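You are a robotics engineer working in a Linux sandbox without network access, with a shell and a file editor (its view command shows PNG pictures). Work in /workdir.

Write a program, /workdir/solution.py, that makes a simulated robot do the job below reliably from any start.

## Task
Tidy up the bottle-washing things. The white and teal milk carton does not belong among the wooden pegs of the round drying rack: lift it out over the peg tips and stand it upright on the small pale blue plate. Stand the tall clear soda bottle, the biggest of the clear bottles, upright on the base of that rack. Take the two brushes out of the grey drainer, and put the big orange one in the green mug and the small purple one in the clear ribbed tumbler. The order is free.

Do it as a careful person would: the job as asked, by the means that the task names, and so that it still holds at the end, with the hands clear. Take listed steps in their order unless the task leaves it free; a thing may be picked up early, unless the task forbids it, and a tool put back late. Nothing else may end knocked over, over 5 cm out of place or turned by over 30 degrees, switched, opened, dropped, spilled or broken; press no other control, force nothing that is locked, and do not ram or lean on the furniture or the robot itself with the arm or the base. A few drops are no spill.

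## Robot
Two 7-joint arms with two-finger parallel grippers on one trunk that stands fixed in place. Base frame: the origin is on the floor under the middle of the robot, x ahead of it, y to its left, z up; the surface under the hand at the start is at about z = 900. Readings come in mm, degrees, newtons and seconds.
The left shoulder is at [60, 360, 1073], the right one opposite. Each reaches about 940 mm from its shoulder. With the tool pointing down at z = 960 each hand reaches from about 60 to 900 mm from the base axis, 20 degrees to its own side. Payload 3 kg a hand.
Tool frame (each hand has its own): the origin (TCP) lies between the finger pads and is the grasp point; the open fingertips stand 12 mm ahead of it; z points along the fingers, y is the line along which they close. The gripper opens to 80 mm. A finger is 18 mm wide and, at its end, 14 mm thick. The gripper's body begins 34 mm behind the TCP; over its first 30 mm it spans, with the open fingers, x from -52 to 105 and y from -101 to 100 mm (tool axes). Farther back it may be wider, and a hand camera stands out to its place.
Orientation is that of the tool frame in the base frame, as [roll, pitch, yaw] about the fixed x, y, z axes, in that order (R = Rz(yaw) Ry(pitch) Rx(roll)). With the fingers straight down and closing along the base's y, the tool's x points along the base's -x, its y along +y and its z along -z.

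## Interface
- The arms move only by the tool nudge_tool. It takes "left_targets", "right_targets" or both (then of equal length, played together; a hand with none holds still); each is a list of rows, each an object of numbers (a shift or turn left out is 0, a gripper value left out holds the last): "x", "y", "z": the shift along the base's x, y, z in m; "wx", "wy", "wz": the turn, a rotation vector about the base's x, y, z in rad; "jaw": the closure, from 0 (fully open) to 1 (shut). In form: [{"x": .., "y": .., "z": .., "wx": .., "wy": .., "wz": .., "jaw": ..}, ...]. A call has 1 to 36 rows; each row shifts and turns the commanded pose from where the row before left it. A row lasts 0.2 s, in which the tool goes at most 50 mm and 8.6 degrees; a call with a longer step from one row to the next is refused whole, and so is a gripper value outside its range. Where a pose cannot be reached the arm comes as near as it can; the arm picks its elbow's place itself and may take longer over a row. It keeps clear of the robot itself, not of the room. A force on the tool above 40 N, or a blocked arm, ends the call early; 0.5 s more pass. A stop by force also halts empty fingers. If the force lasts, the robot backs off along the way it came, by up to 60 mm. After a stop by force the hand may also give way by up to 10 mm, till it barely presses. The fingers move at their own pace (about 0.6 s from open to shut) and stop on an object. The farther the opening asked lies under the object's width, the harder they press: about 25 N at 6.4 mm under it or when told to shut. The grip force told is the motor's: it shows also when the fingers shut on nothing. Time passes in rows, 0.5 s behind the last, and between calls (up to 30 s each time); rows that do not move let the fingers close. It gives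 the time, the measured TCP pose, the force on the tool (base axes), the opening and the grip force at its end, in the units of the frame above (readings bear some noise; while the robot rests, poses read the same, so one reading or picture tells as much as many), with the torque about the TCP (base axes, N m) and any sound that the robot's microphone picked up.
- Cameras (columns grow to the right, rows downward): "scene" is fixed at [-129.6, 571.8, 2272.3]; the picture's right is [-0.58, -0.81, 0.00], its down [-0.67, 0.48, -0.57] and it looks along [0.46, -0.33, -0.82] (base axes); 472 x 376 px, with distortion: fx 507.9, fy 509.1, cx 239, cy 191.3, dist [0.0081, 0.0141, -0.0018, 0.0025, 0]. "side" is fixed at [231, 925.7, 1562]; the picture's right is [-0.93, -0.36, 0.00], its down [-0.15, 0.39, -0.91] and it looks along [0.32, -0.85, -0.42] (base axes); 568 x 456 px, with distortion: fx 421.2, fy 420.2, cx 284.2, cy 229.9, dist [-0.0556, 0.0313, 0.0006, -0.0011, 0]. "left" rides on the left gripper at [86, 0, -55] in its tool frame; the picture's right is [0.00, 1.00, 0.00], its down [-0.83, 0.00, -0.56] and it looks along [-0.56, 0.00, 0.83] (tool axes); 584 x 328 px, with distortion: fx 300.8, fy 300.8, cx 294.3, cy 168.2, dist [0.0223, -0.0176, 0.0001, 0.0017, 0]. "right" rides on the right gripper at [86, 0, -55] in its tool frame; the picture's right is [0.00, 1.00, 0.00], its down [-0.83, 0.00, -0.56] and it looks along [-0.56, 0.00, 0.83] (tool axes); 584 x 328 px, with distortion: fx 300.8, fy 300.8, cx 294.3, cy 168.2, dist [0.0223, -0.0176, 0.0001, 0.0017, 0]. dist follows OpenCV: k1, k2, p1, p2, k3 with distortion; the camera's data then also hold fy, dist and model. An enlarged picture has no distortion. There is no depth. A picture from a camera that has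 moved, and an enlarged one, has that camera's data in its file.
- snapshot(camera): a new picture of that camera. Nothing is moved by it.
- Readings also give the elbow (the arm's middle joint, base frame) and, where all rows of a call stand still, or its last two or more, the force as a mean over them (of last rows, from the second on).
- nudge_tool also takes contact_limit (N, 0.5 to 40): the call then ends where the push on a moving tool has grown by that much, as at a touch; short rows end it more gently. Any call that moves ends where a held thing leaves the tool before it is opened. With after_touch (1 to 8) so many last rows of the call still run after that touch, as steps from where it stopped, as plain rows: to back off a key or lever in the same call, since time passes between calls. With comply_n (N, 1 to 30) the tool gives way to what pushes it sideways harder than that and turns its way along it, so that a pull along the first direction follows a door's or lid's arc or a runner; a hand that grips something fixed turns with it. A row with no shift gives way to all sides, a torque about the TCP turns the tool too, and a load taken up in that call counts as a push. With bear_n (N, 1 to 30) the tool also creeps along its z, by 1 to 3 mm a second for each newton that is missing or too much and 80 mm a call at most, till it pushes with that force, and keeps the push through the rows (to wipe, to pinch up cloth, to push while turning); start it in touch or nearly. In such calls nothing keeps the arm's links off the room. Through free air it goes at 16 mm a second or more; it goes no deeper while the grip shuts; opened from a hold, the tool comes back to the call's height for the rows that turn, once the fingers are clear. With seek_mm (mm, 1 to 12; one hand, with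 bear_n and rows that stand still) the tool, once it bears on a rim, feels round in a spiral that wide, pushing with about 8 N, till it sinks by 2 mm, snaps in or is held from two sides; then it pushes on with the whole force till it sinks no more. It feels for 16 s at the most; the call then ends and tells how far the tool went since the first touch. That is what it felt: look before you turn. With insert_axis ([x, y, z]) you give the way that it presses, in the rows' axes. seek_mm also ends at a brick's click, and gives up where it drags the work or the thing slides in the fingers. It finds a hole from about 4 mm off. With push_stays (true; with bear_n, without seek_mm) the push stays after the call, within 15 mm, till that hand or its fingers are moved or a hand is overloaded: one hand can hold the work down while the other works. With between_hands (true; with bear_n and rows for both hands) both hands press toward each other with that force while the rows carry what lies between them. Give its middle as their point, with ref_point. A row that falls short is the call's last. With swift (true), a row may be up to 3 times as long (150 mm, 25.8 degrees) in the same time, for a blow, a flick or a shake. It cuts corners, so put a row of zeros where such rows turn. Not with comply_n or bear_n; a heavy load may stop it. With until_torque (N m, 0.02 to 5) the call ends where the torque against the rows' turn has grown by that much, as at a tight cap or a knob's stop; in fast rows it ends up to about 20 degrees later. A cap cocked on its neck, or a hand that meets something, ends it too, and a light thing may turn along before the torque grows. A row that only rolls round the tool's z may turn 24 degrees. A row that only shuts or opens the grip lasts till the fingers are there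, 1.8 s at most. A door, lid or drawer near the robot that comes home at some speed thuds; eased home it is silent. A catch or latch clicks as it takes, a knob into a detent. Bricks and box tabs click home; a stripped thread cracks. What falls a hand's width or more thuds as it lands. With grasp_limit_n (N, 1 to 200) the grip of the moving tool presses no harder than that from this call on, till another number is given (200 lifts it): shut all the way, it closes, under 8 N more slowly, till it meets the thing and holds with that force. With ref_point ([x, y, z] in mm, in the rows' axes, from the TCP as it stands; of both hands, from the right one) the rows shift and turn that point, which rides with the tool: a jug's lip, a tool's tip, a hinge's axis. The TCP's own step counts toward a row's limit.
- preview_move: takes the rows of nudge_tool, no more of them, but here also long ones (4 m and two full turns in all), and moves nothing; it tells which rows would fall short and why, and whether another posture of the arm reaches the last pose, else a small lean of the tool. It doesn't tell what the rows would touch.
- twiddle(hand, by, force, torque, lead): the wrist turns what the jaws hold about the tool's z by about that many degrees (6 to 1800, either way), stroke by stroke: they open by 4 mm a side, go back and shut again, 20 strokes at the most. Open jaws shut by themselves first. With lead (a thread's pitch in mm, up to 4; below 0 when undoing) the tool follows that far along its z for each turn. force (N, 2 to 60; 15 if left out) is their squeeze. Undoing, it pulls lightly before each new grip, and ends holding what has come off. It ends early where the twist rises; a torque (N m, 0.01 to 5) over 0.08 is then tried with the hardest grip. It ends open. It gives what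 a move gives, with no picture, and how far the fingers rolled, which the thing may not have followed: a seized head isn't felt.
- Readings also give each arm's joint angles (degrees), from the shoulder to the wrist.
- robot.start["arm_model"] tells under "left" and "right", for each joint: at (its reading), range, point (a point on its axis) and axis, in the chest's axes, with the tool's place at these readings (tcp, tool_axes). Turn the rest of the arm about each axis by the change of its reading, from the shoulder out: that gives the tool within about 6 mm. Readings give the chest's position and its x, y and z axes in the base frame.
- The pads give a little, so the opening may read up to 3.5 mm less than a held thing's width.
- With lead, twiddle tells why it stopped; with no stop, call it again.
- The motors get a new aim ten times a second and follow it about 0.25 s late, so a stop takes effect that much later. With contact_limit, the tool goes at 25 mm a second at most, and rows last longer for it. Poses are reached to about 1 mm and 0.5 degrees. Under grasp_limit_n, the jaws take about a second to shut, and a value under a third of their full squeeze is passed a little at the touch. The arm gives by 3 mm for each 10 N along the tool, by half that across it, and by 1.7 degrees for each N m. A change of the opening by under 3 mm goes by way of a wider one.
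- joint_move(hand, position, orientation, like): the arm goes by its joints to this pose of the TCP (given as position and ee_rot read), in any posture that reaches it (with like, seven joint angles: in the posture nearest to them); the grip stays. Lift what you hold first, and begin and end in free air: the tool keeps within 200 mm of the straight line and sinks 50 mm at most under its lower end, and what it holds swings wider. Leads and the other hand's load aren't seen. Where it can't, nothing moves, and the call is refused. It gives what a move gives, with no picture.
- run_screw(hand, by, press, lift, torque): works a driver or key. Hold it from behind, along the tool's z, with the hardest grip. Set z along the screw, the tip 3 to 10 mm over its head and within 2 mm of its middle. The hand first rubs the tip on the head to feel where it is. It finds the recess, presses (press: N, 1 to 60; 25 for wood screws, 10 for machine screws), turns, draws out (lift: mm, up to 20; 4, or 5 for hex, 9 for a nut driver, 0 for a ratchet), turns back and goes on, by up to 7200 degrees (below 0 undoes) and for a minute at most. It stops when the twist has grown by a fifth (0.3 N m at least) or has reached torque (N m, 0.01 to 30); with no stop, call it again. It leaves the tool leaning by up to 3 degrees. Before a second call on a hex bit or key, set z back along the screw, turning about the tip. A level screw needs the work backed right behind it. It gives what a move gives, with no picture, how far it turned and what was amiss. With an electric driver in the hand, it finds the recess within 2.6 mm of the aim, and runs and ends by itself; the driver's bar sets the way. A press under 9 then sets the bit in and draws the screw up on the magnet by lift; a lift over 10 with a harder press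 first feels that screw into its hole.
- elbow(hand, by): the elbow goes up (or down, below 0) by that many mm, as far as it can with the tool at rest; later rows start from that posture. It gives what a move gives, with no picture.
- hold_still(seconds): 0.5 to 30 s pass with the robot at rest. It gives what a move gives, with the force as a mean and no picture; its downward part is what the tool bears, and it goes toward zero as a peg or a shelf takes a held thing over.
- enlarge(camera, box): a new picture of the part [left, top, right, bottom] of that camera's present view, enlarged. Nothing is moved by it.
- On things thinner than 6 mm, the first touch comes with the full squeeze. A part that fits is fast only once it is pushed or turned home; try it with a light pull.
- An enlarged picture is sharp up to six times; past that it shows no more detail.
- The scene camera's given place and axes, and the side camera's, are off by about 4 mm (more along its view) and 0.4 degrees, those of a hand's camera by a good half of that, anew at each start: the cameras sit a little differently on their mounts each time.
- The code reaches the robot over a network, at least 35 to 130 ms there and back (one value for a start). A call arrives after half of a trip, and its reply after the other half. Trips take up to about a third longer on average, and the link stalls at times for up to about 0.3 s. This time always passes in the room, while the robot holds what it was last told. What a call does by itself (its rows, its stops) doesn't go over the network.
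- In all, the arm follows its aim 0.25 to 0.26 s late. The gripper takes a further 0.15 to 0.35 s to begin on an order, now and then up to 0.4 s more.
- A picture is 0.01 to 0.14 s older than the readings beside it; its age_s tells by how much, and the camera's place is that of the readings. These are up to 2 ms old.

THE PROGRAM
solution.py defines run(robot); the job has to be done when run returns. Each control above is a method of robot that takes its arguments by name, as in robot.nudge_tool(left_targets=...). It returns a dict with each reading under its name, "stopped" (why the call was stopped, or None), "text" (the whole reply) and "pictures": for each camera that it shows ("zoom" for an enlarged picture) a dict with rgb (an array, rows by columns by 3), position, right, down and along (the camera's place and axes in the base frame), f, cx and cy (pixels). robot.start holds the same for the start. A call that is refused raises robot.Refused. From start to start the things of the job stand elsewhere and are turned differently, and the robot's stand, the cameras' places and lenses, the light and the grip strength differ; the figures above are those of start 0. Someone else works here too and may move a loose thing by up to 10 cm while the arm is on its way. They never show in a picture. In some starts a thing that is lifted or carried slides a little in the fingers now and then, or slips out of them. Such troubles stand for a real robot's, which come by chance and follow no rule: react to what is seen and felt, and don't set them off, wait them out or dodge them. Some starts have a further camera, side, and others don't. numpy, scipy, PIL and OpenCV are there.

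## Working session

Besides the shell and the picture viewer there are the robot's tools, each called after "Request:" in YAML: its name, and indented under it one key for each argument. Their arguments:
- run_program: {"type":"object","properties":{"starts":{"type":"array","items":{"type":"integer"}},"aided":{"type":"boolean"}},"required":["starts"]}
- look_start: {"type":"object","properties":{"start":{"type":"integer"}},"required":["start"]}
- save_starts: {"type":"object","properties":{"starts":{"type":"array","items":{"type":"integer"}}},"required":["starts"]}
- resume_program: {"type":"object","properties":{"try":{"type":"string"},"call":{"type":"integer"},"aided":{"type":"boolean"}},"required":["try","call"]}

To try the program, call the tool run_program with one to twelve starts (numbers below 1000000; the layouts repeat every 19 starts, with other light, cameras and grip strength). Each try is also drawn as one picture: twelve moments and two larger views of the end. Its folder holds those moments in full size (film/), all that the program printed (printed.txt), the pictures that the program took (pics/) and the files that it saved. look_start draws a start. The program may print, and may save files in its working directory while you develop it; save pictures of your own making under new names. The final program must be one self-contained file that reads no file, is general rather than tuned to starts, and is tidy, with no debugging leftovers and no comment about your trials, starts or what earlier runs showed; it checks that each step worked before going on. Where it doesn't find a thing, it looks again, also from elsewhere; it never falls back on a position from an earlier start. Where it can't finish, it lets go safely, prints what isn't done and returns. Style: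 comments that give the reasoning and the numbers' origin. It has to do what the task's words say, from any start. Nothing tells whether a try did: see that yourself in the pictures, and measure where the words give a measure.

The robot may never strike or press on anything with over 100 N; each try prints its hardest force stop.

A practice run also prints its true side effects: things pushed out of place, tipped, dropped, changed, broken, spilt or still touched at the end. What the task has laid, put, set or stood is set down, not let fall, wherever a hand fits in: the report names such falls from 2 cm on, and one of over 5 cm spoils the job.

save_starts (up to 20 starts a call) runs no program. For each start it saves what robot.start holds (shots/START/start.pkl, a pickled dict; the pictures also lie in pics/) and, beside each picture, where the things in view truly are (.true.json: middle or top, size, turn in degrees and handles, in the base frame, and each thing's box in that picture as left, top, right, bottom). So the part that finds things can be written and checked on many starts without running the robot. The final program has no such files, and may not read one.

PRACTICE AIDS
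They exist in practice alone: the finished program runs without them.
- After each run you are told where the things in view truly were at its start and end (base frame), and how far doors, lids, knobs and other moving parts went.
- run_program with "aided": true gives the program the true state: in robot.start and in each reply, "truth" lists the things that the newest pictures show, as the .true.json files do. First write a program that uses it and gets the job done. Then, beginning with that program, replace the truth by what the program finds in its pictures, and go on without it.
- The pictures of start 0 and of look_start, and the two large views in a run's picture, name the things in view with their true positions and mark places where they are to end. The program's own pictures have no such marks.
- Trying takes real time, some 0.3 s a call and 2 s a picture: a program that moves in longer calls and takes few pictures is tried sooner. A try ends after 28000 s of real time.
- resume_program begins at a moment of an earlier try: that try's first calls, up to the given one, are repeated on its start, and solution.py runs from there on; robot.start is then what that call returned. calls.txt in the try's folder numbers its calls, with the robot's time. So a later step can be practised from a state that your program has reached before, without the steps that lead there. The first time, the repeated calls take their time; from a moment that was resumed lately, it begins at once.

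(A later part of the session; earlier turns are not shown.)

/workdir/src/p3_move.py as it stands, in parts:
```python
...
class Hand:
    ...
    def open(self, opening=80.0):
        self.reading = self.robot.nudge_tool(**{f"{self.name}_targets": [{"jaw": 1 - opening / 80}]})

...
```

```bash
cd /workdir && cat src/p3_move.py
```

```text
# ------------------------------------------------------------------------------------ moving

class Trouble(Exception):
    """A step has not gone as planned."""


HIT = 5.0  # the cost of touching an obstacle; mere preferences cost up to about 1
# The hand camera in the tool frame, from the robot's description: x right, y down, z along.
CAMERA = pose_of([86, 0, -55], frame([-0.562, 0, 0.827], [0, 1, 0]))
# Balls (x, y, z, radius in the tool frame) that cover the palm, the camera and the last links.
HAND_BALLS = np.array([(0, y, -61, 28) for y in (-75, -38, 0, 38, 75)]
                      + [(0, -70, -85, 30), (0, 70, -85, 30), (-36, 0, -62, 24), (92, 0, -66, 26),
                         (50, 0, -90, 22), (0, 0, -125, 48), (0, 0, -175, 52), (0, 0, -225, 60)])


def crowding(centres, radii, margins, solids):
    """The cost of balls that come nearer to the solids than their margins, or into them."""
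    cost = 0
    for solid in solids:
        lack = np.clip(1 - (solid.distance(centres) - radii) / margins, 0, 3)
        cost = cost + solid.weight * (lack.max(-1) ** 2 + (lack > 1).sum(-1) ** 0.5 * HIT)
    return cost


def backed(poses, distance):
    return shifted(poses, -axis(poses) * distance)


def separation(a, b):
    """How far two tool poses are apart; a degree counts as 2 mm."""
    return (np.linalg.norm(place(a) - place(b), axis=-1)
            + 2 * np.linalg.norm(turn_between(a, b), axis=-1))


class Hand:
    def __init__(self, robot, name, room):
        self.robot, self.name, self.room = robot, name, room
        self.reading = robot.start
        self.side = 1 if name == "left" else -1
        self.shoulder = np.add(robot.start["chest position"],
                               robot.start["arm_model"][name]["point"][0])
        # High in front of its shoulder, a hand is clear of the room and of the other arm.
        self.home = pose_of(self.shoulder + [290, 70 * self.side, 300], frame(-UP, [-1, 0, 0]))
        self.other = None
        self.white = None  # the camera's colour cast, from its first picture of the counter
        self.load, self.hold = None, np.eye(4)  # the thing held, and its pose in the tool frame
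        self.refuge = None  # the load's, as it was when it was taken
        self.shunned = []  # tool poses that have led to trouble

    @property
    def pose(self):
        rotation = Rotation.from_euler("xyz", self.read("ee_rot"), degrees=True)
        return pose_of(self.read("position"), rotation.as_matrix())

    def read(self, what):
        return self.reading[f"{self.name}_{what}"]

    def arm(self, poses):
        """Wrist and elbow, with the elbow up, and the cost of the posture. Sizes are those of
        the arm model: the wrist is 207 mm behind the TCP and 88 mm off the tool's axis, the
        upper arm is 327 mm long and the forearm 393."""
        behind = place(poses) - 207 * axis(poses)
        leftward = unit(np.cross(UP, behind - self.shoulder))
        easy_x = unit(np.cross(leftward, axis(poses)))
        wrist = behind + 88 * easy_x
        reach = np.linalg.norm(wrist - self.shoulder, axis=-1)
        out = unit(wrist - self.shoulder)
        along = np.clip((reach ** 2 + 327 ** 2 - 393 ** 2) / (2 * reach), -327, 327)[..., None]
        elbow = self.shoulder + along * out + np.sqrt(327 ** 2 - along ** 2) * np.cross(out, leftward)
        forearm = unit(wrist - elbow)
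        # About the angles of the last two joints, which end at -33 and 179, and at -209 and 119.
        bend = np.degrees(np.arctan2(-np.sum(forearm * easy_x, -1), np.sum(forearm * axis(poses), -1)))
        roll = self.side * np.degrees(np.arctan2(np.sum(easy_x * axis(poses, 1), -1),
                                                 np.sum(easy_x * axis(poses, 0), -1)))
        sideways = 90 - angle_between(axis(poses), leftward)
        beyond = ((reach < 260) | (reach > 700) | (bend < 0) | (bend > 165)
                  | (roll > 105) | (roll < -165) | (flat_distance(behind, self.shoulder) < 130))
        cost = (HIT * beyond + 0.3 * ((reach - 470) / 220) ** 4 + 0.3 * ((bend - 80) / 75) ** 4
                + 0.15 * (roll / 90) ** 2 + 0.3 * (sideways / 45) ** 2)
        return wrist, elbow, cost

    def solids(self):
        """This arm, as an obstacle to the other one and to its view."""
        pose = self.pose
        wrist, elbow, _ = self.arm(pose)
        forearm = pose_of(elbow, frame(wrist - elbow, UP))
        return [Solid(backed(pose, 105), 71, half=(35, 101)), Solid(backed(pose, 265), 165, 55),
                Solid(backed(pose @ CAMERA, 35), 35, 25), Solid(backed(forearm, 60), 513, 65)]

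    def cramp(self, poses, solids, opening=80.0, finger_margin=25.0):
        """How cramped the arm is with its tool at each of the poses."""
        wrist, elbow, _ = self.arm(poses)
        fingers = [(0, side * (opening / 2 + out), z, radius) for side in (1, -1)
                   for out, z, radius in ((6, 3, 9), (8, -11, 10), (12, -25, 13))]
        balls = np.vstack([fingers, HAND_BALLS])
        forearm = np.stack([wrist + (elbow - wrist) * share for share in (0, 0.25, 0.5, 1)], -2)
        centres = np.concatenate([transform(poses, balls[:, :3]), forearm], -2)
        radii = np.r_[balls[:, 3], 65, 60, 60, 70]
        margins = np.where(np.arange(len(radii)) < len(fingers), finger_margin, 25.0)
        return (crowding(centres, radii, margins, solids + self.room.ground())
                + crowding(centres, radii + 35, 60.0, self.other.solids()))

    def cost(self, poses, *surroundings):
        return self.arm(poses)[2] + self.cramp(poses, *surroundings)

    def shunning(self, poses):
        """A cost that makes a second attempt differ from a failed one."""
        return sum(np.exp(-(separation(poses, pose) / 80) ** 2) for pose in self.shunned)

    def sweep(self, start, end, shares):
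        """Tool poses on the way. A load turns about its foot, so that the foot does not dip."""
        return between(start @ self.hold, end @ self.hold, shares) @ np.linalg.inv(self.hold)

    def path(self, stops, stride):
        poses = [self.pose]
        for stop in stops:
            degrees = np.linalg.norm(turn_between(poses[-1], stop))
            way = (np.linalg.norm(place(stop @ self.hold) - place(poses[-1] @ self.hold))
                   + np.radians(degrees) * np.linalg.norm(place(self.hold)))
            count = int(max(way / stride, degrees / 8)) + 1  # a row may turn by 8.6 degrees
            poses.extend(self.sweep(poses[-1], stop, np.arange(1, count + 1) / count))
        return np.array(poses)

    def rows(self, poses):
        steps = np.hstack([np.diff(place(poses), axis=0) / 1000,
                           np.radians(turn_between(poses[:-1], poses[1:]))])
        return {f"{self.name}_targets": [dict(zip(("x", "y", "z", "wx", "wy", "wz"), step))
                                         for step in steps.tolist()]}

    def reaches(self, *stops):
        poses = self.path(stops, 45)
        rows = self.rows(poses[np.unique(np.linspace(0, len(poses) - 1, 37).astype(int))])
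        return f"{self.name} hand would fall short" not in self.robot.preview_move(**rows)

    def move(self, *stops, stride=30.0, touch=None):
        """Go straight from stop to stop. With touch (N), end at a contact and tell of it."""
        # The last stop comes twice, to let the arm settle before its pose is read.
        poses = self.path(stops + stops[-1:], 5.0 if touch else stride)
        options = {"contact_limit": touch} if touch else {}
        for first in range(0, len(poses) - 1, 36):
            self.reading = self.robot.nudge_tool(**self.rows(poses[first:first + 37]), **options)
            self.check_load()
            if self.reading["stopped"] and "left the tool" in self.reading["stopped"]:
                return self.move(stops[-1], stride=stride, touch=touch)  # late news of a loss
            if self.reading["stopped"] and not touch:
                raise Trouble(f"the {self.name} arm was stopped: {self.reading['stopped']}")
            if self.reading["stopped"]:
                return True
        return False

    def way_to(self, end):
        """The stops of the best of many ways that draw up or back and then cross, if one is free."""
        solids = self.room.solids(without=[self.load])
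        back, up, share = combinations([0, 60, 130, 220], [0, 50, 120, 220], [0, 0.25][:1 + bool(self.load)])
        ahead = np.outer(share, (place(end) - place(self.pose)) * FLAT)
        outs = shifted(self.pose, vectors(-back, 0, up) + ahead)
        ins = shifted(end, vectors(-back, 0, up)[share == 0])

        def cramp(poses):
            cost = self.cramp(poses, solids)
            if self.load:
                # A load is better not carried over the basin, from where it is hard to get back.
                low, high = self.room.basin()
                pit = Solid.block([*low, 0], [*high, FAR], 0.04)
                cost += crowding(transform(poses @ self.hold, self.load.hull()), 5, 25.0, solids + [pit])
            return cost

        def leg(start, stop):
            poses = self.sweep(start[..., None, :, :], stop[..., None, :, :], np.linspace(0.04, 1, 20))
            cramps = cramp(poses)
            # 50 mm of a cramped way count as much as a cramped pose, and so do 500 mm of any way.
            cost = (cramps + self.arm(poses)[2]).mean(-1) / 50 + 1 / 500
            return separation(start, stop) * cost + np.where(cramps.max(-1) < limit, 0, np.inf)

        # No way may touch more than its two ends do already.
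        limit = cramp(np.array([self.pose, end])).max() + HIT
        costs = leg(self.pose, outs[:, None]) + leg(outs[:, None], ins) + leg(ins, end)
        for i, j in zip(*np.unravel_index(np.argsort(costs, axis=None)[:4], costs.shape)):
            if costs[i, j] < np.inf and self.reaches(outs[i], ins[j], end):
                return outs[i], ins[j], end
        return None

    def travel(self, end):
        way = self.way_to(end)
        if not way:
            raise Trouble(f"the {self.name} hand has no free way")
        self.move(*way, stride=30.0 if self.load else 45.0)

    def go_home(self):
        if separation(self.pose, self.home) > 20:
            self.travel(self.home)
        # The elbow drifts aside as the arm works; at home there is room to put it up again.
        if np.abs(self.read("joint angles"))[[0, 2]].max() > 25:
            self.reading = self.robot.joint_move(
                hand=self.name, position=place(self.home).tolist(), orientation=[180, 0, 180],
                like=[-10, -40, 0, 120, 0, 100, 10])

    def open(self, opening=80.0):
        self.reading = self.robot.nudge_tool(**{f"{self.name}_targets": [{"jaw": 1 - opening / 80}]})

    def confirm(self, thing):
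        """Just before a grasp, make sure from close by that the thing has not been moved."""
        nearby = shifted(thing.pose, grid([-40, -40], [41, 41], 4) * FLAT)
        pose, quality = best_match(thing.top_marks, [self.photograph()], nearby, freedoms(3, 3))
        off = place(pose) - place(thing.pose)
        if quality < thing.least_score or np.linalg.norm(off) > 22:
            raise Trouble(f"the {thing.name} is no longer where it was seen")
        thing.pose = shifted(thing.pose, off / 2)  # each estimate is good to about 3 mm

    def seize(self, thing, grip):
        """From before a thing, go up to it and take hold of it."""
        grasp = thing.pose @ grip
        self.open(thing.opening)
        self.move(backed(grasp, 60))
        # Beside a lying brush the fingertips feel for the ground and then leave it again by a
        # third of the brush's thickness, or they would pinch up a cloth that it lies on.
        on_ground = isinstance(thing, Brush) and thing.lies()
        if self.move(shifted(grasp, -10 * UP * on_ground), touch=2 if on_ground else 4):
            if separation(self.pose, grasp) > (14 if on_ground else 9):
                raise Trouble(f"the fingers met something on the way to the {thing.name}")
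            if on_ground:
                self.move(shifted(self.pose, UP * thing.width / 3))
        self.open(0.0)
        self.load, self.refuge = thing, thing.refuge()
        self.hold = np.linalg.inv(self.pose) @ thing.pose
        self.check_load()
        if abs(self.read("gripper_width") - thing.width) > 7:
            raise Trouble(f"what the fingers hold is not as wide as the {thing.name}")

    def let_go(self):
        self.open(self.load.opening)
        self.load, self.hold = None, np.eye(4)

    def withdraw(self):
        """Go home with empty fingers; a load is first set down at its refuge."""
        if self.load:
            try:
                end = self.refuge[0] @ np.linalg.inv(self.hold)
                if flat_distance(place(self.pose), place(end)) > 10:
                    self.travel(shifted(end, UP * self.refuge[1]))
                self.move(shifted(end, -12 * UP), touch=3)
            finally:
                if self.load:
                    self.let_go()
        # Backing along the fingers is the one way that cannot drag what stands between them.
        clear = backed(self.pose, 80)
        if place(self.pose)[2] < COUNTER + 300 and self.cost(clear, self.room.fixtures()) < HIT:
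            self.move(clear, stride=15)
        self.go_home()
        if self.read("gripper_width") < 75:
            self.open()

    def carry(self, end):
        """Travel with a load. One that is still near the counter stays there until it is beside
        its goal and then rises straight up, which gives it the best chance to land on its foot
        should it slip."""
        foot, goal = place(self.load.pose), place(end @ self.hold)
        way = flat_distance(foot, goal) - (self.load.goal.radius + self.load.radius + 35)
        if foot[2] < COUNTER + 30 and not self.load.lies():
            self.travel(shifted(self.pose, unit((goal - foot) * FLAT) * max(way, 0)))
            self.travel(shifted(self.pose, (goal - foot) * UP))
        self.travel(end)

    def measure_hold(self, views):
        """See how the load sits now. Between flat pads it can only slide and swing in their plane."""
        thing, tool = self.load, self.pose
        x, z, swing = combinations(np.arange(-24, 25, 4), np.arange(-24, 25, 4), np.arange(-60, 61, 3))
        poses = tool @ pose_of(vectors(x, 0, z), turn([0, 1, 0], swing)) @ self.hold
        poses = np.concatenate(poses @ spins(180)[:, None])  # front and back are easily mixed up
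        freedom = (freedoms(3, 1, 3, 0.3, 2, 0.3).reshape(-1, 2, 3) @ tool[:3, :3].T).reshape(-1, 6)
        pose, quality = best_match(thing.marks, views, poses, freedom, np.linalg.norm(place(self.hold)))
        if quality >= thing.least_score:
            self.hold, thing.pose = np.linalg.inv(tool) @ pose, pose

    def check_load(self):
        """Follow the load; fingers that have shut to under a third of its width have lost it."""
        if self.load and self.read("gripper_width") < self.load.width / 3:
            foot = (place(self.load.pose) + place(self.pose @ self.hold)) / 2
            lost, self.load, self.hold = self.load, None, np.eye(4)
            lost.pose = pose_of(foot * FLAT + COUNTER * UP, lost.pose[:3, :3])
            raise Trouble(f"the {lost.name} is not between the fingers")
        if self.load:
            self.load.pose = self.pose @ self.hold

    def photograph(self, centre=None, radius=0.0):
        """A view from the hand's camera, enlarged to a ball of the room where that gains much."""
        lens = self.robot.start["pictures"][self.name]
        size = np.array(lens["rgb"].shape[1::-1])
        if centre is not None:
            ray = transform(np.linalg.inv(self.pose @ CAMERA), centre[None])[0]
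            half = lens["f"] * radius / max(ray[2], 1) * size / size[1]
            if half[1] < 0.45 * size[1]:
                middle = np.clip(lens["f"] * ray[:2] / ray[2] + [lens["cx"], lens["cy"]],
                                 half, size - half)
                box = np.r_[middle - half, middle + half].astype(int).tolist()
                reply = self.robot.enlarge(camera=self.name, box=box)
                return View(reply["pictures"]["zoom"], self.white)
        view = View(self.robot.snapshot(camera=self.name)["pictures"][self.name], self.white)
        self.white = view.white
        return view

    def aim(self, things, other_eyes):
        """Go where the camera has a free view of the things, from another side than other eyes."""
        landmarks = np.vstack([thing.landmarks() for thing in things])
        centre = landmarks.mean(0)
        heading, dip, distance = combinations(np.arange(-120, 121, 12), [25, 35, 45, 55, 65],
                                              [330, 430, 550, 700, 850])
        sights = direction(heading, dip)
        eyes = centre - sights * distance[:, None]
        poses = looking(eyes, sights)
        # A hand that only looks stays above all that may stand about, and well off the cabinets.
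        costs = (self.cost(poses, self.room.solids()) + self.shunning(poses)
                 + HIT * (place(poses)[:, 2] < COUNTER + 330)
                 + self.cramp(shifted(poses, [40, 0, 40]), self.room.fixtures())
                 + (distance / 900) ** 2 + 0.2 * ((dip - 42) / 20) ** 2
                 + separation(poses, self.home) / 2000)
        for eye in other_eyes:
            costs += np.cos(np.radians(np.minimum(1.5 * angle_between(sights, centre - eye), 90)))
        lines = landmarks + (eyes[:, None, None] - landmarks) * np.linspace(0.05, 1, 20)[:, None, None]
        hidden = np.zeros((len(eyes), len(landmarks)), bool)
        for solid in self.room.solids(without=things) + self.room.ground() + self.other.solids():
            if solid.weight == 1 and solid.radius + solid.half[0] > 10:
                hidden |= (solid.distance(lines) < 8).any(1)
        costs += 2 * hidden.mean(1)
        for _ in range(6):
            best = poses[costs.argmin()]
            way = self.way_to(best)
            if way:
                return self.move(*way, stride=45.0)
            costs += HIT * (separation(poses, best) < 120)


def looking(eyes, sights):
    """The tool poses that put the camera, hanging under the hand, on these lines of sight."""
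    return pose_of(eyes, frame(sights, np.cross(UP, sights))) @ np.linalg.inv(CAMERA)
```

```bash
cd /workdir && cat src/p4_job.py
```

```text
# --------------------------------------------------------------------------------------- job

# Hand, camera place, heading and dip of the survey pictures. The places are near the trunk and as
# high as the hands start. Between them the pictures show all of the counter within reach twice.
SURVEY = [("left", (190, 200, 1440), 0, 62), ("right", (190, -260, 1440), -5, 62),
          ("right", (190, -460, 1440), 5, 62), ("left", (370, 170, 1340), 0, 40),
          ("left", (350, 400, 1370), -10, 42), ("right", (350, -180, 1380), 15, 42),
          ("left", (290, 460, 1440), 0, 66)]
STRAY = 130.0  # a thing is sought this far round its last place: someone may move it by 100 mm
STAND_OFF = 70.0  # the hand waits this far before a grasp while the thing is looked at again


class Job:
    def __init__(self, robot):
        self.room = Room()
        left, right = self.hands = [Hand(robot, name, self.room) for name in ("left", "right")]
        left.other, right.other = right, left
        self.overview = []

    def free_hands(self, busy):
        return [hand for hand in self.hands if hand is not busy]

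    def survey(self, busy=None):
        """Take new pictures of the whole counter."""
        self.overview = []
        for hand in self.free_hands(busy):
            hand.go_home()
        for name, eye, heading, dip in SURVEY:
            for hand in self.free_hands(busy):
                if hand.name == name:
                    hand.travel(looking(np.array(eye, float), direction(heading, dip)))
                    self.overview.append(hand.photograph())

    def guess(self, thing):
        """Take the best match in the survey pictures as the place to look for a thing."""
        pose, _ = thing.search(self.overview, [170, -720], [self.room.wall - 25, 800])
        thing.pose = thing.pose if pose is None else pose

    def get_bearings(self):
        self.survey()
        wall = wall_distance(self.overview)
        self.room.wall, self.room.sink = wall, sink_edge(self.overview, wall)
        for thing in self.room.things:
            self.guess(thing)

    def look(self, thing, busy, stray):
        """Look at a thing's last place from two sides; tell whether it was seen near there.

        A busy hand, which holds a load over the thing, stays there, and its hold is measured too.
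        """
        centre = thing.landmarks().mean(0)
        radius = np.ptp(thing.landmarks()[:, 2]) / 2 + stray
        views, load_views, viewpoints = [], [], []
        for hand in [busy.other] * 2 if busy else self.hands:
            hand.aim([thing, busy.load] if busy else [thing], [view.eye for view in views])
            viewpoints.append((hand, hand.pose))
            views.append(hand.photograph(centre, radius))
            if busy:
                load_views.append(hand.photograph(busy.load.middle(), busy.load.height / 2 + 40))
        if busy:
            busy.other.go_home()
            busy.measure_hold(load_views + [busy.photograph()])
        pose, quality = thing.search(views, centre - stray, centre + stray)
        if quality < thing.least_score:
            for hand, viewpoint in viewpoints:
                hand.shunned.append(viewpoint)
            return False
        if busy and flat_distance(place(pose), place(thing.pose)) < 12:
            # The goal has not moved, so the earlier view of it, without the load, counts too.
            pose = shifted(pose, (place(thing.pose) - place(pose)) / 2)
        thing.pose = pose
        return True

    def find(self, thing, busy=None):
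        """Look where it was, then from other sides, then all over the counter, place by place."""
        thing.not_at = []
        for attempt in range(6):
            if attempt == 2:
                self.survey(busy)
            if attempt >= 3 and thing.pose is not None:
                thing.not_at.append(thing.landmarks().mean(0))
            if attempt >= 2:
                self.guess(thing)
            if thing.pose is not None and self.look(thing, busy, STRAY * (2 if attempt == 1 else 1)):
                return
        thing.pose = None
        raise Trouble(f"the {thing.name} is not to be seen")

    def end_costs(self, hand, thing, grips):
        """Tool poses for letting go (end poses by grips), the rise above them, and their costs."""
        ends, costs = thing.end_poses()
        tools = ends[:, None] @ grips
        rise = UP * (COUNTER + thing.goal.height + OVER_RIM - place(ends[0])[2])
        solids = self.room.solids(without=[thing])
        return tools, rise, (costs[:, None] + hand.shunning(tools)
                             + hand.cost(tools, solids, thing.opening, 8.0)
                             + hand.cost(shifted(tools, rise), solids))

    def choose_grasp(self, thing):
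        """The hand and grasp that leave most room, both for taking a thing and setting it down."""
        grips, grip_costs = thing.grips()
        grasps = thing.pose @ spins(thing.symmetry)[:, None] @ grips
        # The fingertips stand 12 mm ahead of the TCP, their corners 15.
        too_low = self.room.ground_level(place(grasps)) + 15 - place(grasps)[..., 2]
        grasps = shifted(grasps, np.maximum(too_low, 0)[..., None] * UP)
        solids = self.room.solids(without=[thing])
        options = []
        for hand in self.hands:
            end_costs = self.end_costs(hand, thing, grips)[2].min(0)
            if isinstance(thing, Brush) and thing.lies():
                end_costs = np.minimum(end_costs, HIT)  # it can be laid elsewhere and taken anew
            costs = (grip_costs + end_costs
                     + hand.cost(grasps, solids, thing.opening, 8.0) + hand.shunning(grasps)
                     + hand.cost(shifted(grasps, UP * thing.lift()), solids, thing.width, 8.0)
                     + hand.cost(backed(grasps, STAND_OFF), solids, thing.opening, 8.0) / 2)
            best = np.unravel_index(costs.argmin(), costs.shape)
            options.append((costs[best], hand, grasps[best]))
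        cost, hand, grasp = min(options, key=lambda option: option[0])
        if cost > 4 * HIT:
            raise Trouble(f"there is no room to take hold of the {thing.name}")
        return hand, grasp

    def take(self, thing):
        """Pick a thing up; gives the hand that holds it."""
        self.withdraw()
        hand, grasp = self.choose_grasp(thing)
        grip = np.linalg.inv(thing.pose) @ grasp
        try:
            hand.travel(backed(grasp, STAND_OFF))
            hand.confirm(thing)
            hand.seize(thing, grip)
            hand.move(shifted(hand.pose, UP * thing.lift()), stride=15)
        except Trouble:
            hand.shunned.append(grasp)
            raise
        return hand

    def set_down(self, hand):
        """Carry the load over its goal, look at both, and lower it till it touches."""
        thing, end = hand.load, None
        for _ in range(6):
            tools, rise, costs = self.end_costs(hand, thing, np.linalg.inv(hand.hold)[None])
            if costs.min() > 3 * HIT:
                raise Trouble(f"there is no room to set the {thing.name} down as it is held")
            looked = end is not None
            if looked:
                costs += separation(shifted(tools, rise), hand.pose) / 50
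            end = tools[costs.argmin(), 0]
            above = shifted(end, rise)
            if looked and separation(above, hand.pose) < 60:
                hand.move(above, stride=15)
                # Aim 12 mm too low, so that the touch ends the move and not the estimate.
                hand.move(shifted(end, -12 * UP), touch=3)
                if place(hand.pose)[2] < place(end)[2] + 20:
                    return hand.let_go()
                print(f"The {thing.name} met something on its way down.")
                hand.shunned.append(end)
                hand.move(above, stride=15)
            else:
                hand.carry(above)
            self.find(thing.goal, busy=hand)
        raise Trouble(f"the {thing.name} does not go in")

    def withdraw(self):
        """Bring both hands home, after putting down whatever they still hold."""
        for hand in self.hands:
            try:
                hand.withdraw()
            except (Trouble, hand.robot.Refused) as trouble:
                print(f"While withdrawing: {trouble}.")

    def tidy(self, thing):
        """Bring a thing to its goal unless it is there; tell whether it was seen there at last."""
        for attempts_left in (4, 3, 2, 1, 0):
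            try:
                self.find(thing.goal)
                self.find(thing)
                if thing.is_done() or not attempts_left:
                    return thing.is_done()
                if thing.goal is self.room.rack and self.room.carton.in_rack():
                    return False
                self.set_down(self.take(thing))
            except (Trouble, self.hands[0].robot.Refused) as trouble:
                print(f"Trouble with the {thing.name}: {trouble}.")
            self.withdraw()
            if thing.pose is None or thing.goal.pose is None:
                break
        return False


def run(robot):
    job = Job(robot)
    undone = job.room.loads
    try:
        job.get_bearings()
        # The second round shows whether the steps still hold, and mends those that do not.
        for _ in range(2):
            undone = [thing for thing in job.room.loads if not job.tidy(thing)]
    except (Trouble, robot.Refused) as trouble:
        print(f"The counter could not be surveyed: {trouble}.")
    job.withdraw()
    for thing in undone:
        print(f"Not done: the {thing.name} has not come to the {thing.goal.name}.")
    if not undone:
        print("All four things are in their places.")
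```

```bash
cd /workdir && cat dl.sh la.sh lg.sh mk.sh mkd.sh dev_drop.py dev_wrap.py; ls runs | tail -8
```

```text
# compact log after the first drop: dl.sh 'GLOB' NLINES
for d in /workdir/runs/$1; do echo "== $(basename $d)"; sh /workdir/lg.sh $(basename $d) | sed -n '/DROP/,$p' | grep -v '^ *true\|look.* mug\|look.* tumbler\|look.* rack\|look.* plate\|^ *$' | sed 's/Trouble with the [a-z]* [a-z]*/T/; s/ brush//g; s/ [0-9.]*s *\(BAD\)*$//; s/SHORT.*(row [0-9]*://; s/before.*after//; s/ err//; s/ tilt//; s/ ->.*//; s/foot shift.*//' | cut -c1-60 | head -${2:-30} | tr '\n' '|'; echo; done
sed 's/  */ /g; s/\[ /[/g' /workdir/runs/$1/printed.txt | cut -c1-190
# usage: lg.sh RUNDIR  (perception lines only)
grep -v '^    [0-9]* [nj] ' /workdir/runs/$1/printed.txt | sed 's/  */ /g' | cut -c1-200
cd /workdir; if [ "$1" = final ]; then cat src/p[0-4]*.py > solution.py; else cat src/p[0-4]*.py dev_wrap.py > solution.py; fi; python -c "import ast;ast.parse(open('solution.py').read())"; wc -l solution.py
# usage: mkd.sh "DROP dict" "ONLY list"
cd /workdir; sh mk.sh; echo "DROP=$1; ONLY=$2" >> solution.py; cat dev_drop.py >> solution.py

# ---- rehearsal: the fingers are opened part of the way through the first carry
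_carry=Hand.carry; DROPPED=set()
def _carry2(s,end):
    th=s.load
    if th.name not in DROP or th.name in DROPPED: return _carry(s,end)
    DROPPED.add(th.name); lo,hi=DROP[th.name]
    share=np.random.default_rng(int(abs(s.robot.start['left_position'][0])*10+s.robot.start['pictures']['left']['f']*100)+len(DROPPED)).uniform(lo,hi)
    if th.name=='soda bottle':
        foot,goal=place(th.pose),place(end@s.hold)
        s.travel(shifted(s.pose,unit((goal-foot)*FLAT)*max(flat_distance(foot,goal)-160,0)))
        way=(shifted(s.pose,(goal-foot)*UP),end)
    else: way=s.way_to(end)
    poses=s.path(way,30); n=max(int(len(poses)*share),1)
    rows=s.rows(poses[:min(n+3,36)]); k=f'{s.name}_targets'; rows[k][min(n,len(rows[k])-1)]['jaw']=0.0
    print('DROP',th.name,'%.2f'%share)
    s.reading=s.robot.nudge_tool(**rows); s.open(0.0); s.check_load()
Hand.carry=_carry2
_ri2=Room.__init__
def _rinit2(s):
    _ri2(s); s.loads=[t for t in s.loads if t.name in ONLY]
Room.__init__=_rinit2


# ---- development wrapper: logs, saves views
import pickle, time as _time, traceback
NAMES={'drying rack':'bottle drying rack','plate':'dessert plate','mug':'green plastic mug','tumbler':'ribbed tumbler','milk carton':'milk carton','soda bottle':'soda bottle','orange brush':'bottle brush','purple brush':'teat brush'}
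TR={}; CNT=[0,0,0.]
HELP=False
class Spy:
    def __init__(s,r): s.r=r; s.start=r.start; s.Refused=r.Refused; s.upd(r.start)
    def upd(s,x):
        for t in x.get('truth') or []:
            o=TR.get(t['name'])
            if o and 'tilt' in t and (np.linalg.norm(np.array(o['centre'])-t['centre'])>4 or abs(o['tilt']-t['tilt'])>2): print('      true',t['name'],np.int32(t['centre']),int(t['yaw']),t['tilt'])
            TR[t['name']]=t
    def __getattr__(s,n):
        f=getattr(s.r,n)
        def g(**k):
            x=f(**k); CNT[0]+=1; s.upd(x); CNT[2]=x.get('time',CNT[2])
            if n in('nudge_tool','joint_move'):
                h=k.get('hand') or [a for a in k if 'targets' in a][0][:-8]
                R=Rotation.from_euler('xyz',x[h+'_ee_rot'],degrees=True).as_matrix()
                print('   ',CNT[0],n[0],h[0],'t%.0f'%x['time'],np.int32(x[h+'_position']),'p%d h%d'%(90-angle_between(R[:,2],-UP),heading_of(R[:,2]-R[:,0])),'F',np.round(x[h+'_ft_force']).astype(int),'w',x[h+'_gripper_width'],'q',np.int32(x[h+'_joint angles']),(x['stopped'] or '')[20:70],x.get('heard') or '')
            if n=='preview_move' and any('short' in a for a in x): print('   ',CNT[0],'SHORT',x['text'][:300])
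            return x
        return g
_vi=View.__init__
def _init(s,p,w=None):
    _vi(s,p,w); s.pic=dict(p,white=s.white)
View.__init__=_init
def _err(th,p):
    t=TR.get(NAMES[th.name])
    if p is None: return 'none',99
    m=place(p)+axis(p)*th.height/2
    if not t: return f'at {np.int32(m)} tilt {tilt(p):.0f}',0
    e=m-t['centre']+(direction(t['yaw'])*19 if th.name=='mug' else 0)
    return f'err {e.round().astype(int)} tilt {tilt(p):.0f}/{t["tilt"]}',np.linalg.norm(e)
def _wrap(th):
    f=th.search
    def g(views,low,high):
        t0=_time.process_time(); p,q=f(views,low,high); CNT[1]+=1; txt,e=_err(th,p)
        kind='guess' if high[1]-low[1]>600 else 'look'
        print(' ',kind,CNT[1],th.name,'%.2f'%q,txt,'%.1fs'%(_time.process_time()-t0),'BAD' if kind=='look' and (e>12 or q<th.least_score) else '')
        if kind=='look' or th.name=='tumbler' or CNT[1]>8: pickle.dump(dict(name=th.name,kind=kind,pics=[v.pic for v in views],low=low,high=high,truth=dict(TR),pose=p,q=q,known={o.name:o.pose for o in th.room.things},wall=th.room.wall,sink=th.room.sink),open('s%02d.pkl'%CNT[1],'wb'))
        return p,q
    th.search=g
_ri=Room.__init__
def _rinit(s):
    _ri(s)
    for th in s.things: _wrap(th)
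Room.__init__=_rinit
_mh=Hand.measure_hold
_bm=best_match; LAST=[0]
def best_match(*a,**k):
    r=_bm(*a,**k); LAST[0]=r[1]; return r
def _measure(s,views):
    h0=s.hold; _mh(s,views); CNT[1]+=1
    print('  hold',CNT[1],s.load.name,'%.2f'%LAST[0],'before',_err(s.load,s.pose@h0)[0],'after',_err(s.load,s.pose@s.hold)[0],'foot shift',np.int32(place(s.hold)-place(h0)))
    pickle.dump(dict(name=s.load.name,kind='hold',pics=[v.pic for v in views],tool=s.pose,hold=h0,truth=dict(TR),pose=s.pose@s.hold,q=LAST[0]),open('s%02d.pkl'%CNT[1],'wb'))
Hand.measure_hold=_measure
_cf=Hand.confirm
def _confirm(s,th):
    p=th.pose
    try: _cf(s,th)
    finally: print('  confirm',th.name,'%.2f'%LAST[0],_err(th,p)[0],'->',_err(th,th.pose)[0])
Hand.confirm=_confirm
_run=run
def run(robot):
    try: _run(Spy(robot))
    except Exception: print('CRASH',traceback.format_exc())
    print(' '*3000)
016_start4
016_start7
017_start0
017_start1
017_start10
017_start2
017_start4
017_start7
```

```bash
cd /workdir && sh dl.sh '017_start10' 70 | cut -c1-220
```

```text
== 017_start10
DROP orange 0.65|T: the orange is not between the fingers.| look 12 orange 0.00 none| look 13 orange 0.18 [-53 53 52] 71/89| guess 14 orange 0.25 [ 34 -189 4] 89/89| look 15 orange 0.46 [-7 4 3] 89/89|T: the right arm wa
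```

```bash
cd /workdir && sh la.sh 017_start10 | sed -n '/DROP/,$p' | head -48
```

```text
DROP orange brush 0.65
 true bottle brush [841 -3 909] 5 89
 51 n l t94 [762 35 1275] p34 h-58 F [0 0 1] w 79.9 q [16 15 9 90 21 20 -59] thud, thud
 52 n l t95 [762 35 1275] p34 h-58 F [0 0 0] w 0.0 q [16 15 9 90 21 20 -59] 
Trouble with the orange brush: the orange brush is not between the fingers.
 54 n l t99 [348 426 1374] p89 h0 F [0 0 0] w 0.0 q [0 -37 -6 107 -4 109 -6] 
 55 n l t101 [348 426 1374] p89 h0 F [0 1 0] w 79.7 q [0 -37 -6 107 -4 109 -7] 
 57 n l t104 [604 201 1260] p69 h-36 F [0 -1 0] w 79.7 q [13 -10 0 108 8 62 -24] 
 60 n r t108 [605 -209 1260] p69 h35 F [0 0 0] w 80.0 q [22 -10 -8 109 6 62 -23] 
 look 11 mug 0.64 err [-2 0 0] tilt 0/0 0.3s 
 63 n l t110 [598 228 1296] p69 h-12 F [0 0 1] w 79.7 q [10 -12 3 106 0 65 1] 
 66 n r t113 [579 -119 1301] p59 h48 F [0 1 -1] w 80.0 q [27 -13 -5 109 14 56 -31] 
 look 12 orange brush 0.00 none 0.0s BAD
 69 n l t115 [522 316 1366] p69 h-23 F [1 0 0] w 79.7 q [9 -24 -5 106 4 78 -19] 
 72 n r t118 [613 5 1250] p59 h35 F [0 0 -1] w 80.0 q [30 1 3 101 1 46 -3] 
 look 13 orange brush 0.18 err [-53 53 52] tilt 71/89 0.7s BAD
 75 n l t121 [351 430 1373] p89 h0 F [0 0 0] w 79.7 q [0 -37 -7 107 -4 109 -8] 
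 77 n r t125 [347 -430 1371] p89 h0 F [0 0 0] w 80.0 q [15 -40 -14 108 -10 110 0] 
 79 n l t128 [269 197 1377] p83 h0 F [-1 0 -1] w 79.7 q [2 -40 15 105 13 119 19] 
 82 n r t131 [269 -268 1380] p83 h-5 F [0 1 0] w 80.0 q [13 -42 3 108 5 120 23] 
 85 n r t134 [269 -454 1375] p83 h5 F [0 -1 0] w 80.0 q [17 -47 -16 108 -13 122 -5] 
 88 n l t136 [467 171 1309] p74 h0 F [0 0 0] w 79.7 q [-1 -29 21 115 5 77 17] 
 91 n l t139 [446 385 1338] p76 h-9 F [0 0 1] w 79.7 q [-2 -34 -1 116 2 85 -14] 
 94 n r t142 [444 -151 1347] p76 h15 F [0 1 0] w 80.0 q [24 -26 3 108 -1 84 13] 
 97 n l t145 [362 460 1371] p79 h0 F [0 -1 0] w 79.7 q [-7 -27 -5 99 -5 118 -14] 
 guess 14 orange brush 0.25 err [34 -189 4] tilt 89/89 5.5s 
 100 n l t153 [459 146 1294] p69 h-36 F [0 -1 0] w 79.7 q [8 -31 13 122 13 68 -17] 
 103 n r t156 [458 -412 1291] p68 h36 F [0 0 -1] w 80.0 q [26 -42 -26 125 -6 75 -32] 
 look 15 orange brush 0.46 err [-7 4 3] tilt 89/89 0.9s 
 106 n l t160 [349 429 1371] p89 h0 F [0 0 -1] w 79.7 q [-6 -37 -3 108 -2 109 -10] 
 108 n r t163 [349 -429 1373] p89 h0 F [0 0 0] w 80.0 q [11 -38 -13 107 -8 110 -1] 
 110 n r t169 [752 -111 1082] p56 h77 F [0 1 1] w 80.0 q [29 26 -19 88 45 57 -87] ight hand): the force on the tool passed its limit 
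Trouble with the orange brush: the right arm was stopped: stopped in row 16 (right hand): the force on the tool passed its limit at 40 N (the readings are from after the stop); the commanded
 111 n r t171 [739 -154 1147] p56 h77 F [1 1 1] w 80.0 q [27 19 -20 88 41 63 -85] 
 113 n r t175 [349 -431 1374] p89 h0 F [0 0 -2] w 80.0 q [7 -38 -11 107 -7 110 -3] 
 115 n l t179 [545 -76 1259] p69 h12 F [0 0 0] w 79.7 q [5 15 49 80 -30 81 67] 
 118 n r t183 [533 -400 1258] p59 h47 F [0 0 0] w 80.0 q [30 -32 -34 124 6 62 -53] 
 look 16 mug 0.62 err [-5 -2 0] tilt 0/0 0.3s 
 121 n l t186 [551 51 1264] p79 h-23 F [0 0 0] w 79.7 q [-12 -3 43 96 1 75 6] 
 124 n r t188 [502 -417 1293] p69 h48 F [0 0 0] w 80.0 q [27 -31 -30 116 0 77 -49] 
 look 17 orange brush 0.53 err [-14 -13 8] tilt 87/89 0.9s BAD
 127 n l t192 [351 427 1374] p89 h0 F [0 0 -1] w 79.7 q [-24 -37 6 107 3 109 -18] 
 129 n r t196 [351 -428 1372] p89 h0 F [0 0 0] w 80.0 q [8 -38 -11 107 -7 110 -3] 
 131 n r t202 [784 -125 976] p55 h74 F [0 -1 1] w 80.0 q [22 33 -8 92 48 36 -99] 
 confirm orange brush 0.55 err [-14 -13 8] tilt 87/89 -> err [-14 -23 8] tilt 87/89
 133 n r t203 [784 -125 976] p55 h74 F [1 0 -1] w 44.9 q [22 33 -8 92 48 36 -99] 
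 134 n r t204 [790 -131 970] p55 h74 F [0 0 0] w 44.9 q [21 34 -8 91 48 36 -100] 
 true milk carton [587 -85 1017] -32 0
```

```bash
cd /workdir && for s in 4 7; do echo == $s; sh la.sh 017_start$s | grep -B5 -A2 'passed its\|blocked' | cut -c1-170; done; sh dl.sh '017_start[1247]' 26;  sh dl.sh '017_start10' 50
```

```text
== 4
 186 n r t278 [517 -120 1245] p59 h60 F [0 -1 -1] w 80.1 q [48 -24 -22 125 9 51 -38] 
 look 22 purple brush 0.41 err [34 -1 -4] tilt 86/92 1.1s BAD
 189 n l t282 [352 432 1373] p90 h0 F [0 1 0] w 79.8 q [-2 -37 -6 107 -4 109 -8] 
 191 n r t286 [351 -430 1373] p89 h0 F [0 0 1] w 80.1 q [19 -39 -16 107 -11 111 1] 
 true cutlery drainer [772 382 964] -91 0
 193 n l t294 [783 238 972] p58 h128 F [0 0 1] w 79.8 q [-4 42 9 72 25 71 91] eft hand): the force on the tool passed its limit 
Trouble with the purple brush: the left arm was stopped: stopped in row 20 (left hand): the force on the tool passed its limit at 40 N (the readings are from after the st
 true cutlery drainer [773 391 964] -89 0
 194 n l t296 [783 263 1014] p57 h130 F [-1 0 0] w 79.8 q [-6 41 9 69 26 77 92] ft hand): the force on the tool passed its limit a 
While withdrawing: the left arm was stopped: stopped in row 6 (left hand): the force on the tool passed its limit at 40 N (the readings are from after the stop); the comm
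 196 n l t302 [437 107 1238] p79 h-35 F [0 1 1] w 79.8 q [11 -27 18 123 9 72 -10] 
 199 n r t305 [467 -171 1241] p79 h47 F [-1 1 0] w 80.1 q [38 -26 -12 122 -1 73 -20] 
--
 327 n l t490 [726 131 975] p49 h-12 F [0 0 0] w 45.0 q [21 47 11 64 -42 92 -32] 
 328 n l t491 [724 137 964] p50 h-13 F [0 1 0] w 45.0 q [20 46 11 66 -42 91 -31] 
 true teat brush [620 -9 987] 86 19
 true ribbed tumbler [609 -15 969] 151 4
 true dish soap bottle [847 171 1018] -86 0
 329 n l t494 [727 167 929] p50 h-13 F [0 -1 0] w 45.0 q [18 45 10 74 -43 83 -29] eft hand): the arm was blocked (forearm on somethi 
Trouble with the orange brush: the fingers met something on the way to the orange brush.
 true teat brush [618 -28 986] 86 17
== 7
 183 n l t274 [351 429 1376] p89 h0 F [-1 0 -1] w 80.2 q [-2 -36 -5 106 -3 109 -8] 
 185 n r t278 [350 -433 1377] p89 h0 F [0 -1 0] w 80.2 q [-5 -36 -4 106 -2 109 -10] 
 true dish soap bottle [914 225 1019] -91 8
 true soap tray [889 174 911] -90 0
 true wire scourer [889 126 919] -90 0
 187 n l t286 [790 238 981] p68 h57 F [-3 0 2] w 80.2 q [0 41 7 72 17 68 65] eft hand): the force on the tool passed its limit 
Trouble with the purple brush: the left arm was stopped: stopped in row 18 (left hand): the force on the tool passed its limit at 40 N (the readings are from after the st
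 true dish soap bottle [899 227 1018] -93 0
 188 n l t288 [793 267 1055] p68 h57 F [0 0 0] w 80.2 q [-2 39 6 64 17 78 66] 
== 017_start1
DROP orange 0.18|T: the orange is not between the fingers.| look 12 orange 0.67 [ 3 -2 1] 71/71| confirm orange 0.81 [ 3 -2 1] 71/71|T: the fingers met something on the way to the orange.| look 14 orange 0.66 [ 4 -1 -1] 71/71| confirm orange 0.81 [ 4 -1 -1] 71/71|T: the fingers met something on the way to the orange.| look 16 orange 0.66 [ 5 -1 -2] 71/71| confirm orange 0.69 [ 5 -1 -2] 71/71|T: the fingers met something on the way to the orange.| look 18 orange 0.66 [ 4 -1 -1] 71/71| look 20 purple 0.71 [-1 0 -1] 37/35| confirm purple 0.73 [-1 0 -1] 37/35|DROP purple 0.26|T: the purple is not between the fingers.| look 22 purple 0.49 [ 0 1 -1] 89/91| confirm purple 0.73 [ 0 1 -1] 89/91|T: there is no room to set the purple down as it is held.|While withdrawing: the left hand has no free way.| look 24 purple 0.52 [ 3 -2 -4] 87/91| confirm purple 0.64 [ 3 -2 -4] 87/91|T: there is no room to set the purple down as it is held.|While withdrawing: the left hand has no free way.| look 26 purple 0.49 [-2 2 0] 90/91| confirm purple 0.69 [-2 2 0] 90/91|
== 017_start2
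DROP orange 0.43|T: the orange is not between the fingers.| look 12 orange 0.00 none| look 13 orange 0.42 [-8 24 7] 92/89| confirm orange 0.23 [-8 24 7] 92/89|T: the orange is no longer where it was seen.| look 15 orange 0.52 [-4 0 5] 92/89| confirm orange 0.23 [-4 0 5] 92/89|T: the orange is no longer where it was seen.| look 17 orange 0.52 [-6 3 6] 92/89| confirm orange 0.20 [-6 3 6] 92/89|T: the orange is no longer where it was seen.| look 19 orange 0.50 [-4 1 5] 92/89| look 21 purple 0.73 [4 2 1] 37/35| confirm purple 0.67 [4 2 1] 37/35|DROP purple 0.24|T: the purple is not between the fingers.| look 23 purple 0.64 [ 2 -1 0] 67/67| confirm purple 0.80 [ 2 -1 0] 67/67|T: the purple is not between the fingers.| look 25 purple 0.60 [ 3 1 -2] 81/82| confirm purple 0.81 [ 3 1 -2] 81/82|T: the fingers met something on the way to the purple.| look 27 purple 0.62 [ 5 2 -5] 83/82| confirm purple 0.73 [ 5 2 -5] 83/82|T: the fingers met something on the way to the purple.|
== 017_start4
DROP orange 0.10|T: the orange is not between the fingers.| look 12 orange 0.68 [-3 1 6] 97/90| confirm orange 0.66 [-3 1 6] 97/90|T: the fingers met something on the way to the orange.| look 14 orange 0.73 [-5 0 9] 98/90| confirm orange 0.66 [-5 0 9] 98/90|T: the fingers met something on the way to the orange.| look 16 orange 0.75 [-5 0 9] 98/90| confirm orange 0.62 [-5 0 9] 98/90|T: the fingers met something on the way to the orange.| look 18 orange 0.73 [-5 0 9] 98/90| look 20 purple 0.70 [-4 0 4] 39/40| confirm purple 0.72 [-4 0 4] 39/40|DROP purple 0.37|T: the purple is not between the fingers.| look 22 purple 0.41 [34 -1 -4] 86/92|T: the left arm was stopped: stopped in row 20 (left hand): |While withdrawing: the left arm was stopped: stopped in row | look 24 purple 0.42 [33 -1 -1] 88/92|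 confirm purple 0.46 [33 -1 -1] 88/92|T: the fingers met something on the way to the purple.| look 26 purple 0.42 [1 4 0] 91/92| confirm purple 0.74 [1 4 0] 91/92| hold 27 purple 0.53  [1 3 1] 11/13 | look 30 purple 0.79 [1 3 3] 18/17|
== 017_start7
DROP orange 0.48|T: the orange is not between the fingers.| look 12 orange 0.00 none| look 13 orange 0.61 [-4 1 4] 91/89| confirm orange 0.27 [-4 1 4] 91/89|T: the orange is no longer where it was seen.| look 15 orange 0.70 [-3 2 1] 90/89| confirm orange 0.30 [-3 2 1] 90/89|T: the orange is no longer where it was seen.| look 17 orange 0.72 [-4 3 1] 90/89| confirm orange 0.24 [-4 3 1] 90/89|T: the orange is no longer where it was seen.| look 19 orange 0.71 [-3 3 1] 90/89| look 21 purple 0.73 [-6 0 3] 39/39| confirm purple 0.76 [-6 0 3] 39/39|DROP purple 0.36|T: the purple is not between the fingers.| look 23 purple 0.56 [ 1 -2 -3] 91/88|T: the left arm was stopped: stopped in row 18 (left hand): | look 25 purple 0.71 [-2 1 -1] 89/88| confirm purple 0.76 [-2 1 -1] 89/88|T: the fingers met something on the way to the purple.| look 27 purple 0.63 [-1 1 -1] 89/88| confirm purple 0.72 [-1 1 -1] 89/88| 242  joint 7 at its end (1 is at the shoulder); short by 3.| 243  joint 7 at its end (1 is at the shoulder); short by 4.|
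== 017_start10
DROP orange 0.65|T: the orange is not between the fingers.| look 12 orange 0.00 none| look 13 orange 0.18 [-53 53 52] 71/89| guess 14 orange 0.25 [ 34 -189 4] 89/89| look 15 orange 0.46 [-7 4 3] 89/89|T: the right arm was stopped: stopped in row 16 (right hand)| look 17 orange 0.53 [-14 -13 8] 87/89| confirm orange 0.55 [-14 -13 8] 87/89|T: the orange is not between the fingers.| look 19 orange 0.59 [-9 -5 6] 88/89| confirm orange 0.58 [-9 -5 6] 88/89| 168  the arm is stretched; short by 5.0 mm and 0.0 degrees;| 169  the arm is stretched; short by 5.0 mm and 0.0 degrees;| 170  the arm is stretched; short by 5.0 mm and 0.0 degrees;| 171  the arm is stretched; short by 5.0 mm and 0.0 degrees;|T: the right hand has no free way.| look 21 orange 0.68 [-3 0 3] 91/89| look 23 purple 0.72 [ 0 -2 4] 36/35| confirm purple 0.74 [ 0 -2 4] 36/35|DROP purple 0.64|T: the purple is not between the fingers.| look 25 purple 0.00 none| look 26 purple 0.34 [-1 -2 0] 89/90| guess 27 purple 0.16 [0 0 3] 88/90| look 28 purple 0.32 [-4 -1 5] 92/90| guess 29 purple 0.14 [ 84 -11 5] 89/90| look 30 purple 0.39 [ 0 -2 -1] 90/90| confirm purple 0.81 [ 0 -2 -1] 90/90|T: there is no room to set the purple down as it is held.| 290  the arm is stretched; short by 21.0 mm and 1.0 degrees| 291  the arm is stretched; short by 42.0 mm and 3.0 degrees| 292  the arm is stretched; short by 29.0 mm and 2.0 degrees| 293  the arm is stretched; short by 42.0 mm and 3.0 degrees|While withdrawing: the left hand has no free way.| look 32 purple 0.42 [-8 1 -1] 90/90|T: there is no room to take hold of the purple.| look 34 purple 0.47 [-6 0 2] 92/90|T: there is no room to take hold of the purple.| look 36 purple 0.48 [-6 1 2] 92/90| look 38 orange 0.68 [-3 -1 5] 92/89| confirm orange 0.83 [-3 -1 5] 92/89|T: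 there is no room to set the orange down as it is held.| look 40 orange 0.67 [-4 0 5] 92/89| confirm orange 0.76 [-4 0 5] 92/89| hold 41 orange 0.72  [-1 -1 4] 23/23 | look 44 orange 0.71 [-4 0 2] 33/32| look 46 purple 0.47 [-6 1 2] 92/90|T: there is no room to take hold of the purple.| look 48 purple 0.47 [ 1 -3 -1] 90/90|
```

```bash
cd /workdir && cat lib_dev.py | head -60; ls shots | tr '\n' ' '; ls shots/0 shots/0/pics; python - <<'E'
import json
d=json.load(open('/workdir/shots/0/pics/000_scene.true.json'))
print(type(d)); 
x=d if isinstance(d,list) else d[list(d)[0]]
print(x[0] if isinstance(x,list) else d.keys())
E
```

```text
import pickle, json, glob
import numpy as np
def truth(s):
    th={}
    for f in glob.glob(f'/workdir/shots/{s}/pics/*.true.json'):
        for t in json.load(open(f))['things']: th[t['name']]=t
    return th
def start(s): return pickle.load(open(f'/workdir/shots/{s}/start.pkl','rb'))
import cv2
def mont(ims,nc,out=None,scale=1):
    h=max(i.shape[0] for i in ims); w=max(i.shape[1] for i in ims)
    nr=(len(ims)+nc-1)//nc
    M=np.zeros((nr*h,nc*w,3),np.uint8)
    for i,im in enumerate(ims):
        if im.ndim==2: im=np.dstack([im]*3)
        M[i//nc*h:i//nc*h+im.shape[0],i%nc*w:i%nc*w+im.shape[1]]=im
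    if scale!=1: M=cv2.resize(M,None,fx=scale,fy=scale,interpolation=cv2.INTER_AREA if scale<1 else cv2.INTER_CUBIC)
    cv2.imwrite(out or '/workdir/v/m.png',M[...,::-1])
def ld(f): return pickle.load(open(f,'rb'))
def proj(p,X):
    d=np.asarray(X,float)-p['position']
    z=d@p['along']; a=d@p['right']/z; b=d@p['down']/z
    if 'dist' in p:
        k1,k2,p1,p2,k3=p['dist']; r=a*a+b*b; g=1+k1*r+k2*r*r
        a,b=a*g+2*p1*a*b+p2*(r+2*a*a), b*g+p1*(r+2*b*b)+2*p2*a*b
    return np.stack([a*p['f']+p['cx'],b*p.get('fy',p['f'])+p['cy']],-1)
def ray(p,u,v):
    K=np.array([[p['f'],0,p['cx']],[0,p.get('fy',p['f']),p['cy']],[0,0,1]])
    a,b=cv2.undistortPoints(np.array([[[u,v]]],float),K,np.array(p.get('dist',np.zeros(5)),float))[0,0]
    d=p['along']+a*p['right']+b*p['down']; return d/np.linalg.norm(d)
def tri(*obs):
    A=np.zeros((3,3));b=np.zeros(3)
    for p,u,v in obs:
        d=ray(p,u,v);M=np.eye(3)-np.outer(d,d);A+=M;b+=M@p['position']
    X=np.linalg.solve(A,b)
    return X.round(1),[np.linalg.norm(np.cross(X-p['position'],ray(p,u,v))).round(1) for p,u,v in obs]
def onplane(p,u,v,ax,val):
    d=ray(p,u,v); return (p['position']+d*(val-p['position'][ax])/d[ax]).round(1)
0 1 10 11 12 13 14 15 16 17 18 2 3 4 5 6 7 8 9 shots/0:
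pics
start.pkl

shots/0/pics:
000_left.json
000_left.png
000_left.true.json
000_right.json
000_right.png
000_right.true.json
000_scene.json
000_scene.png
000_scene.true.json
000_side.json
000_side.png
000_side.true.json
<class 'dict'>
dict_keys(['time_s', 'things'])
```

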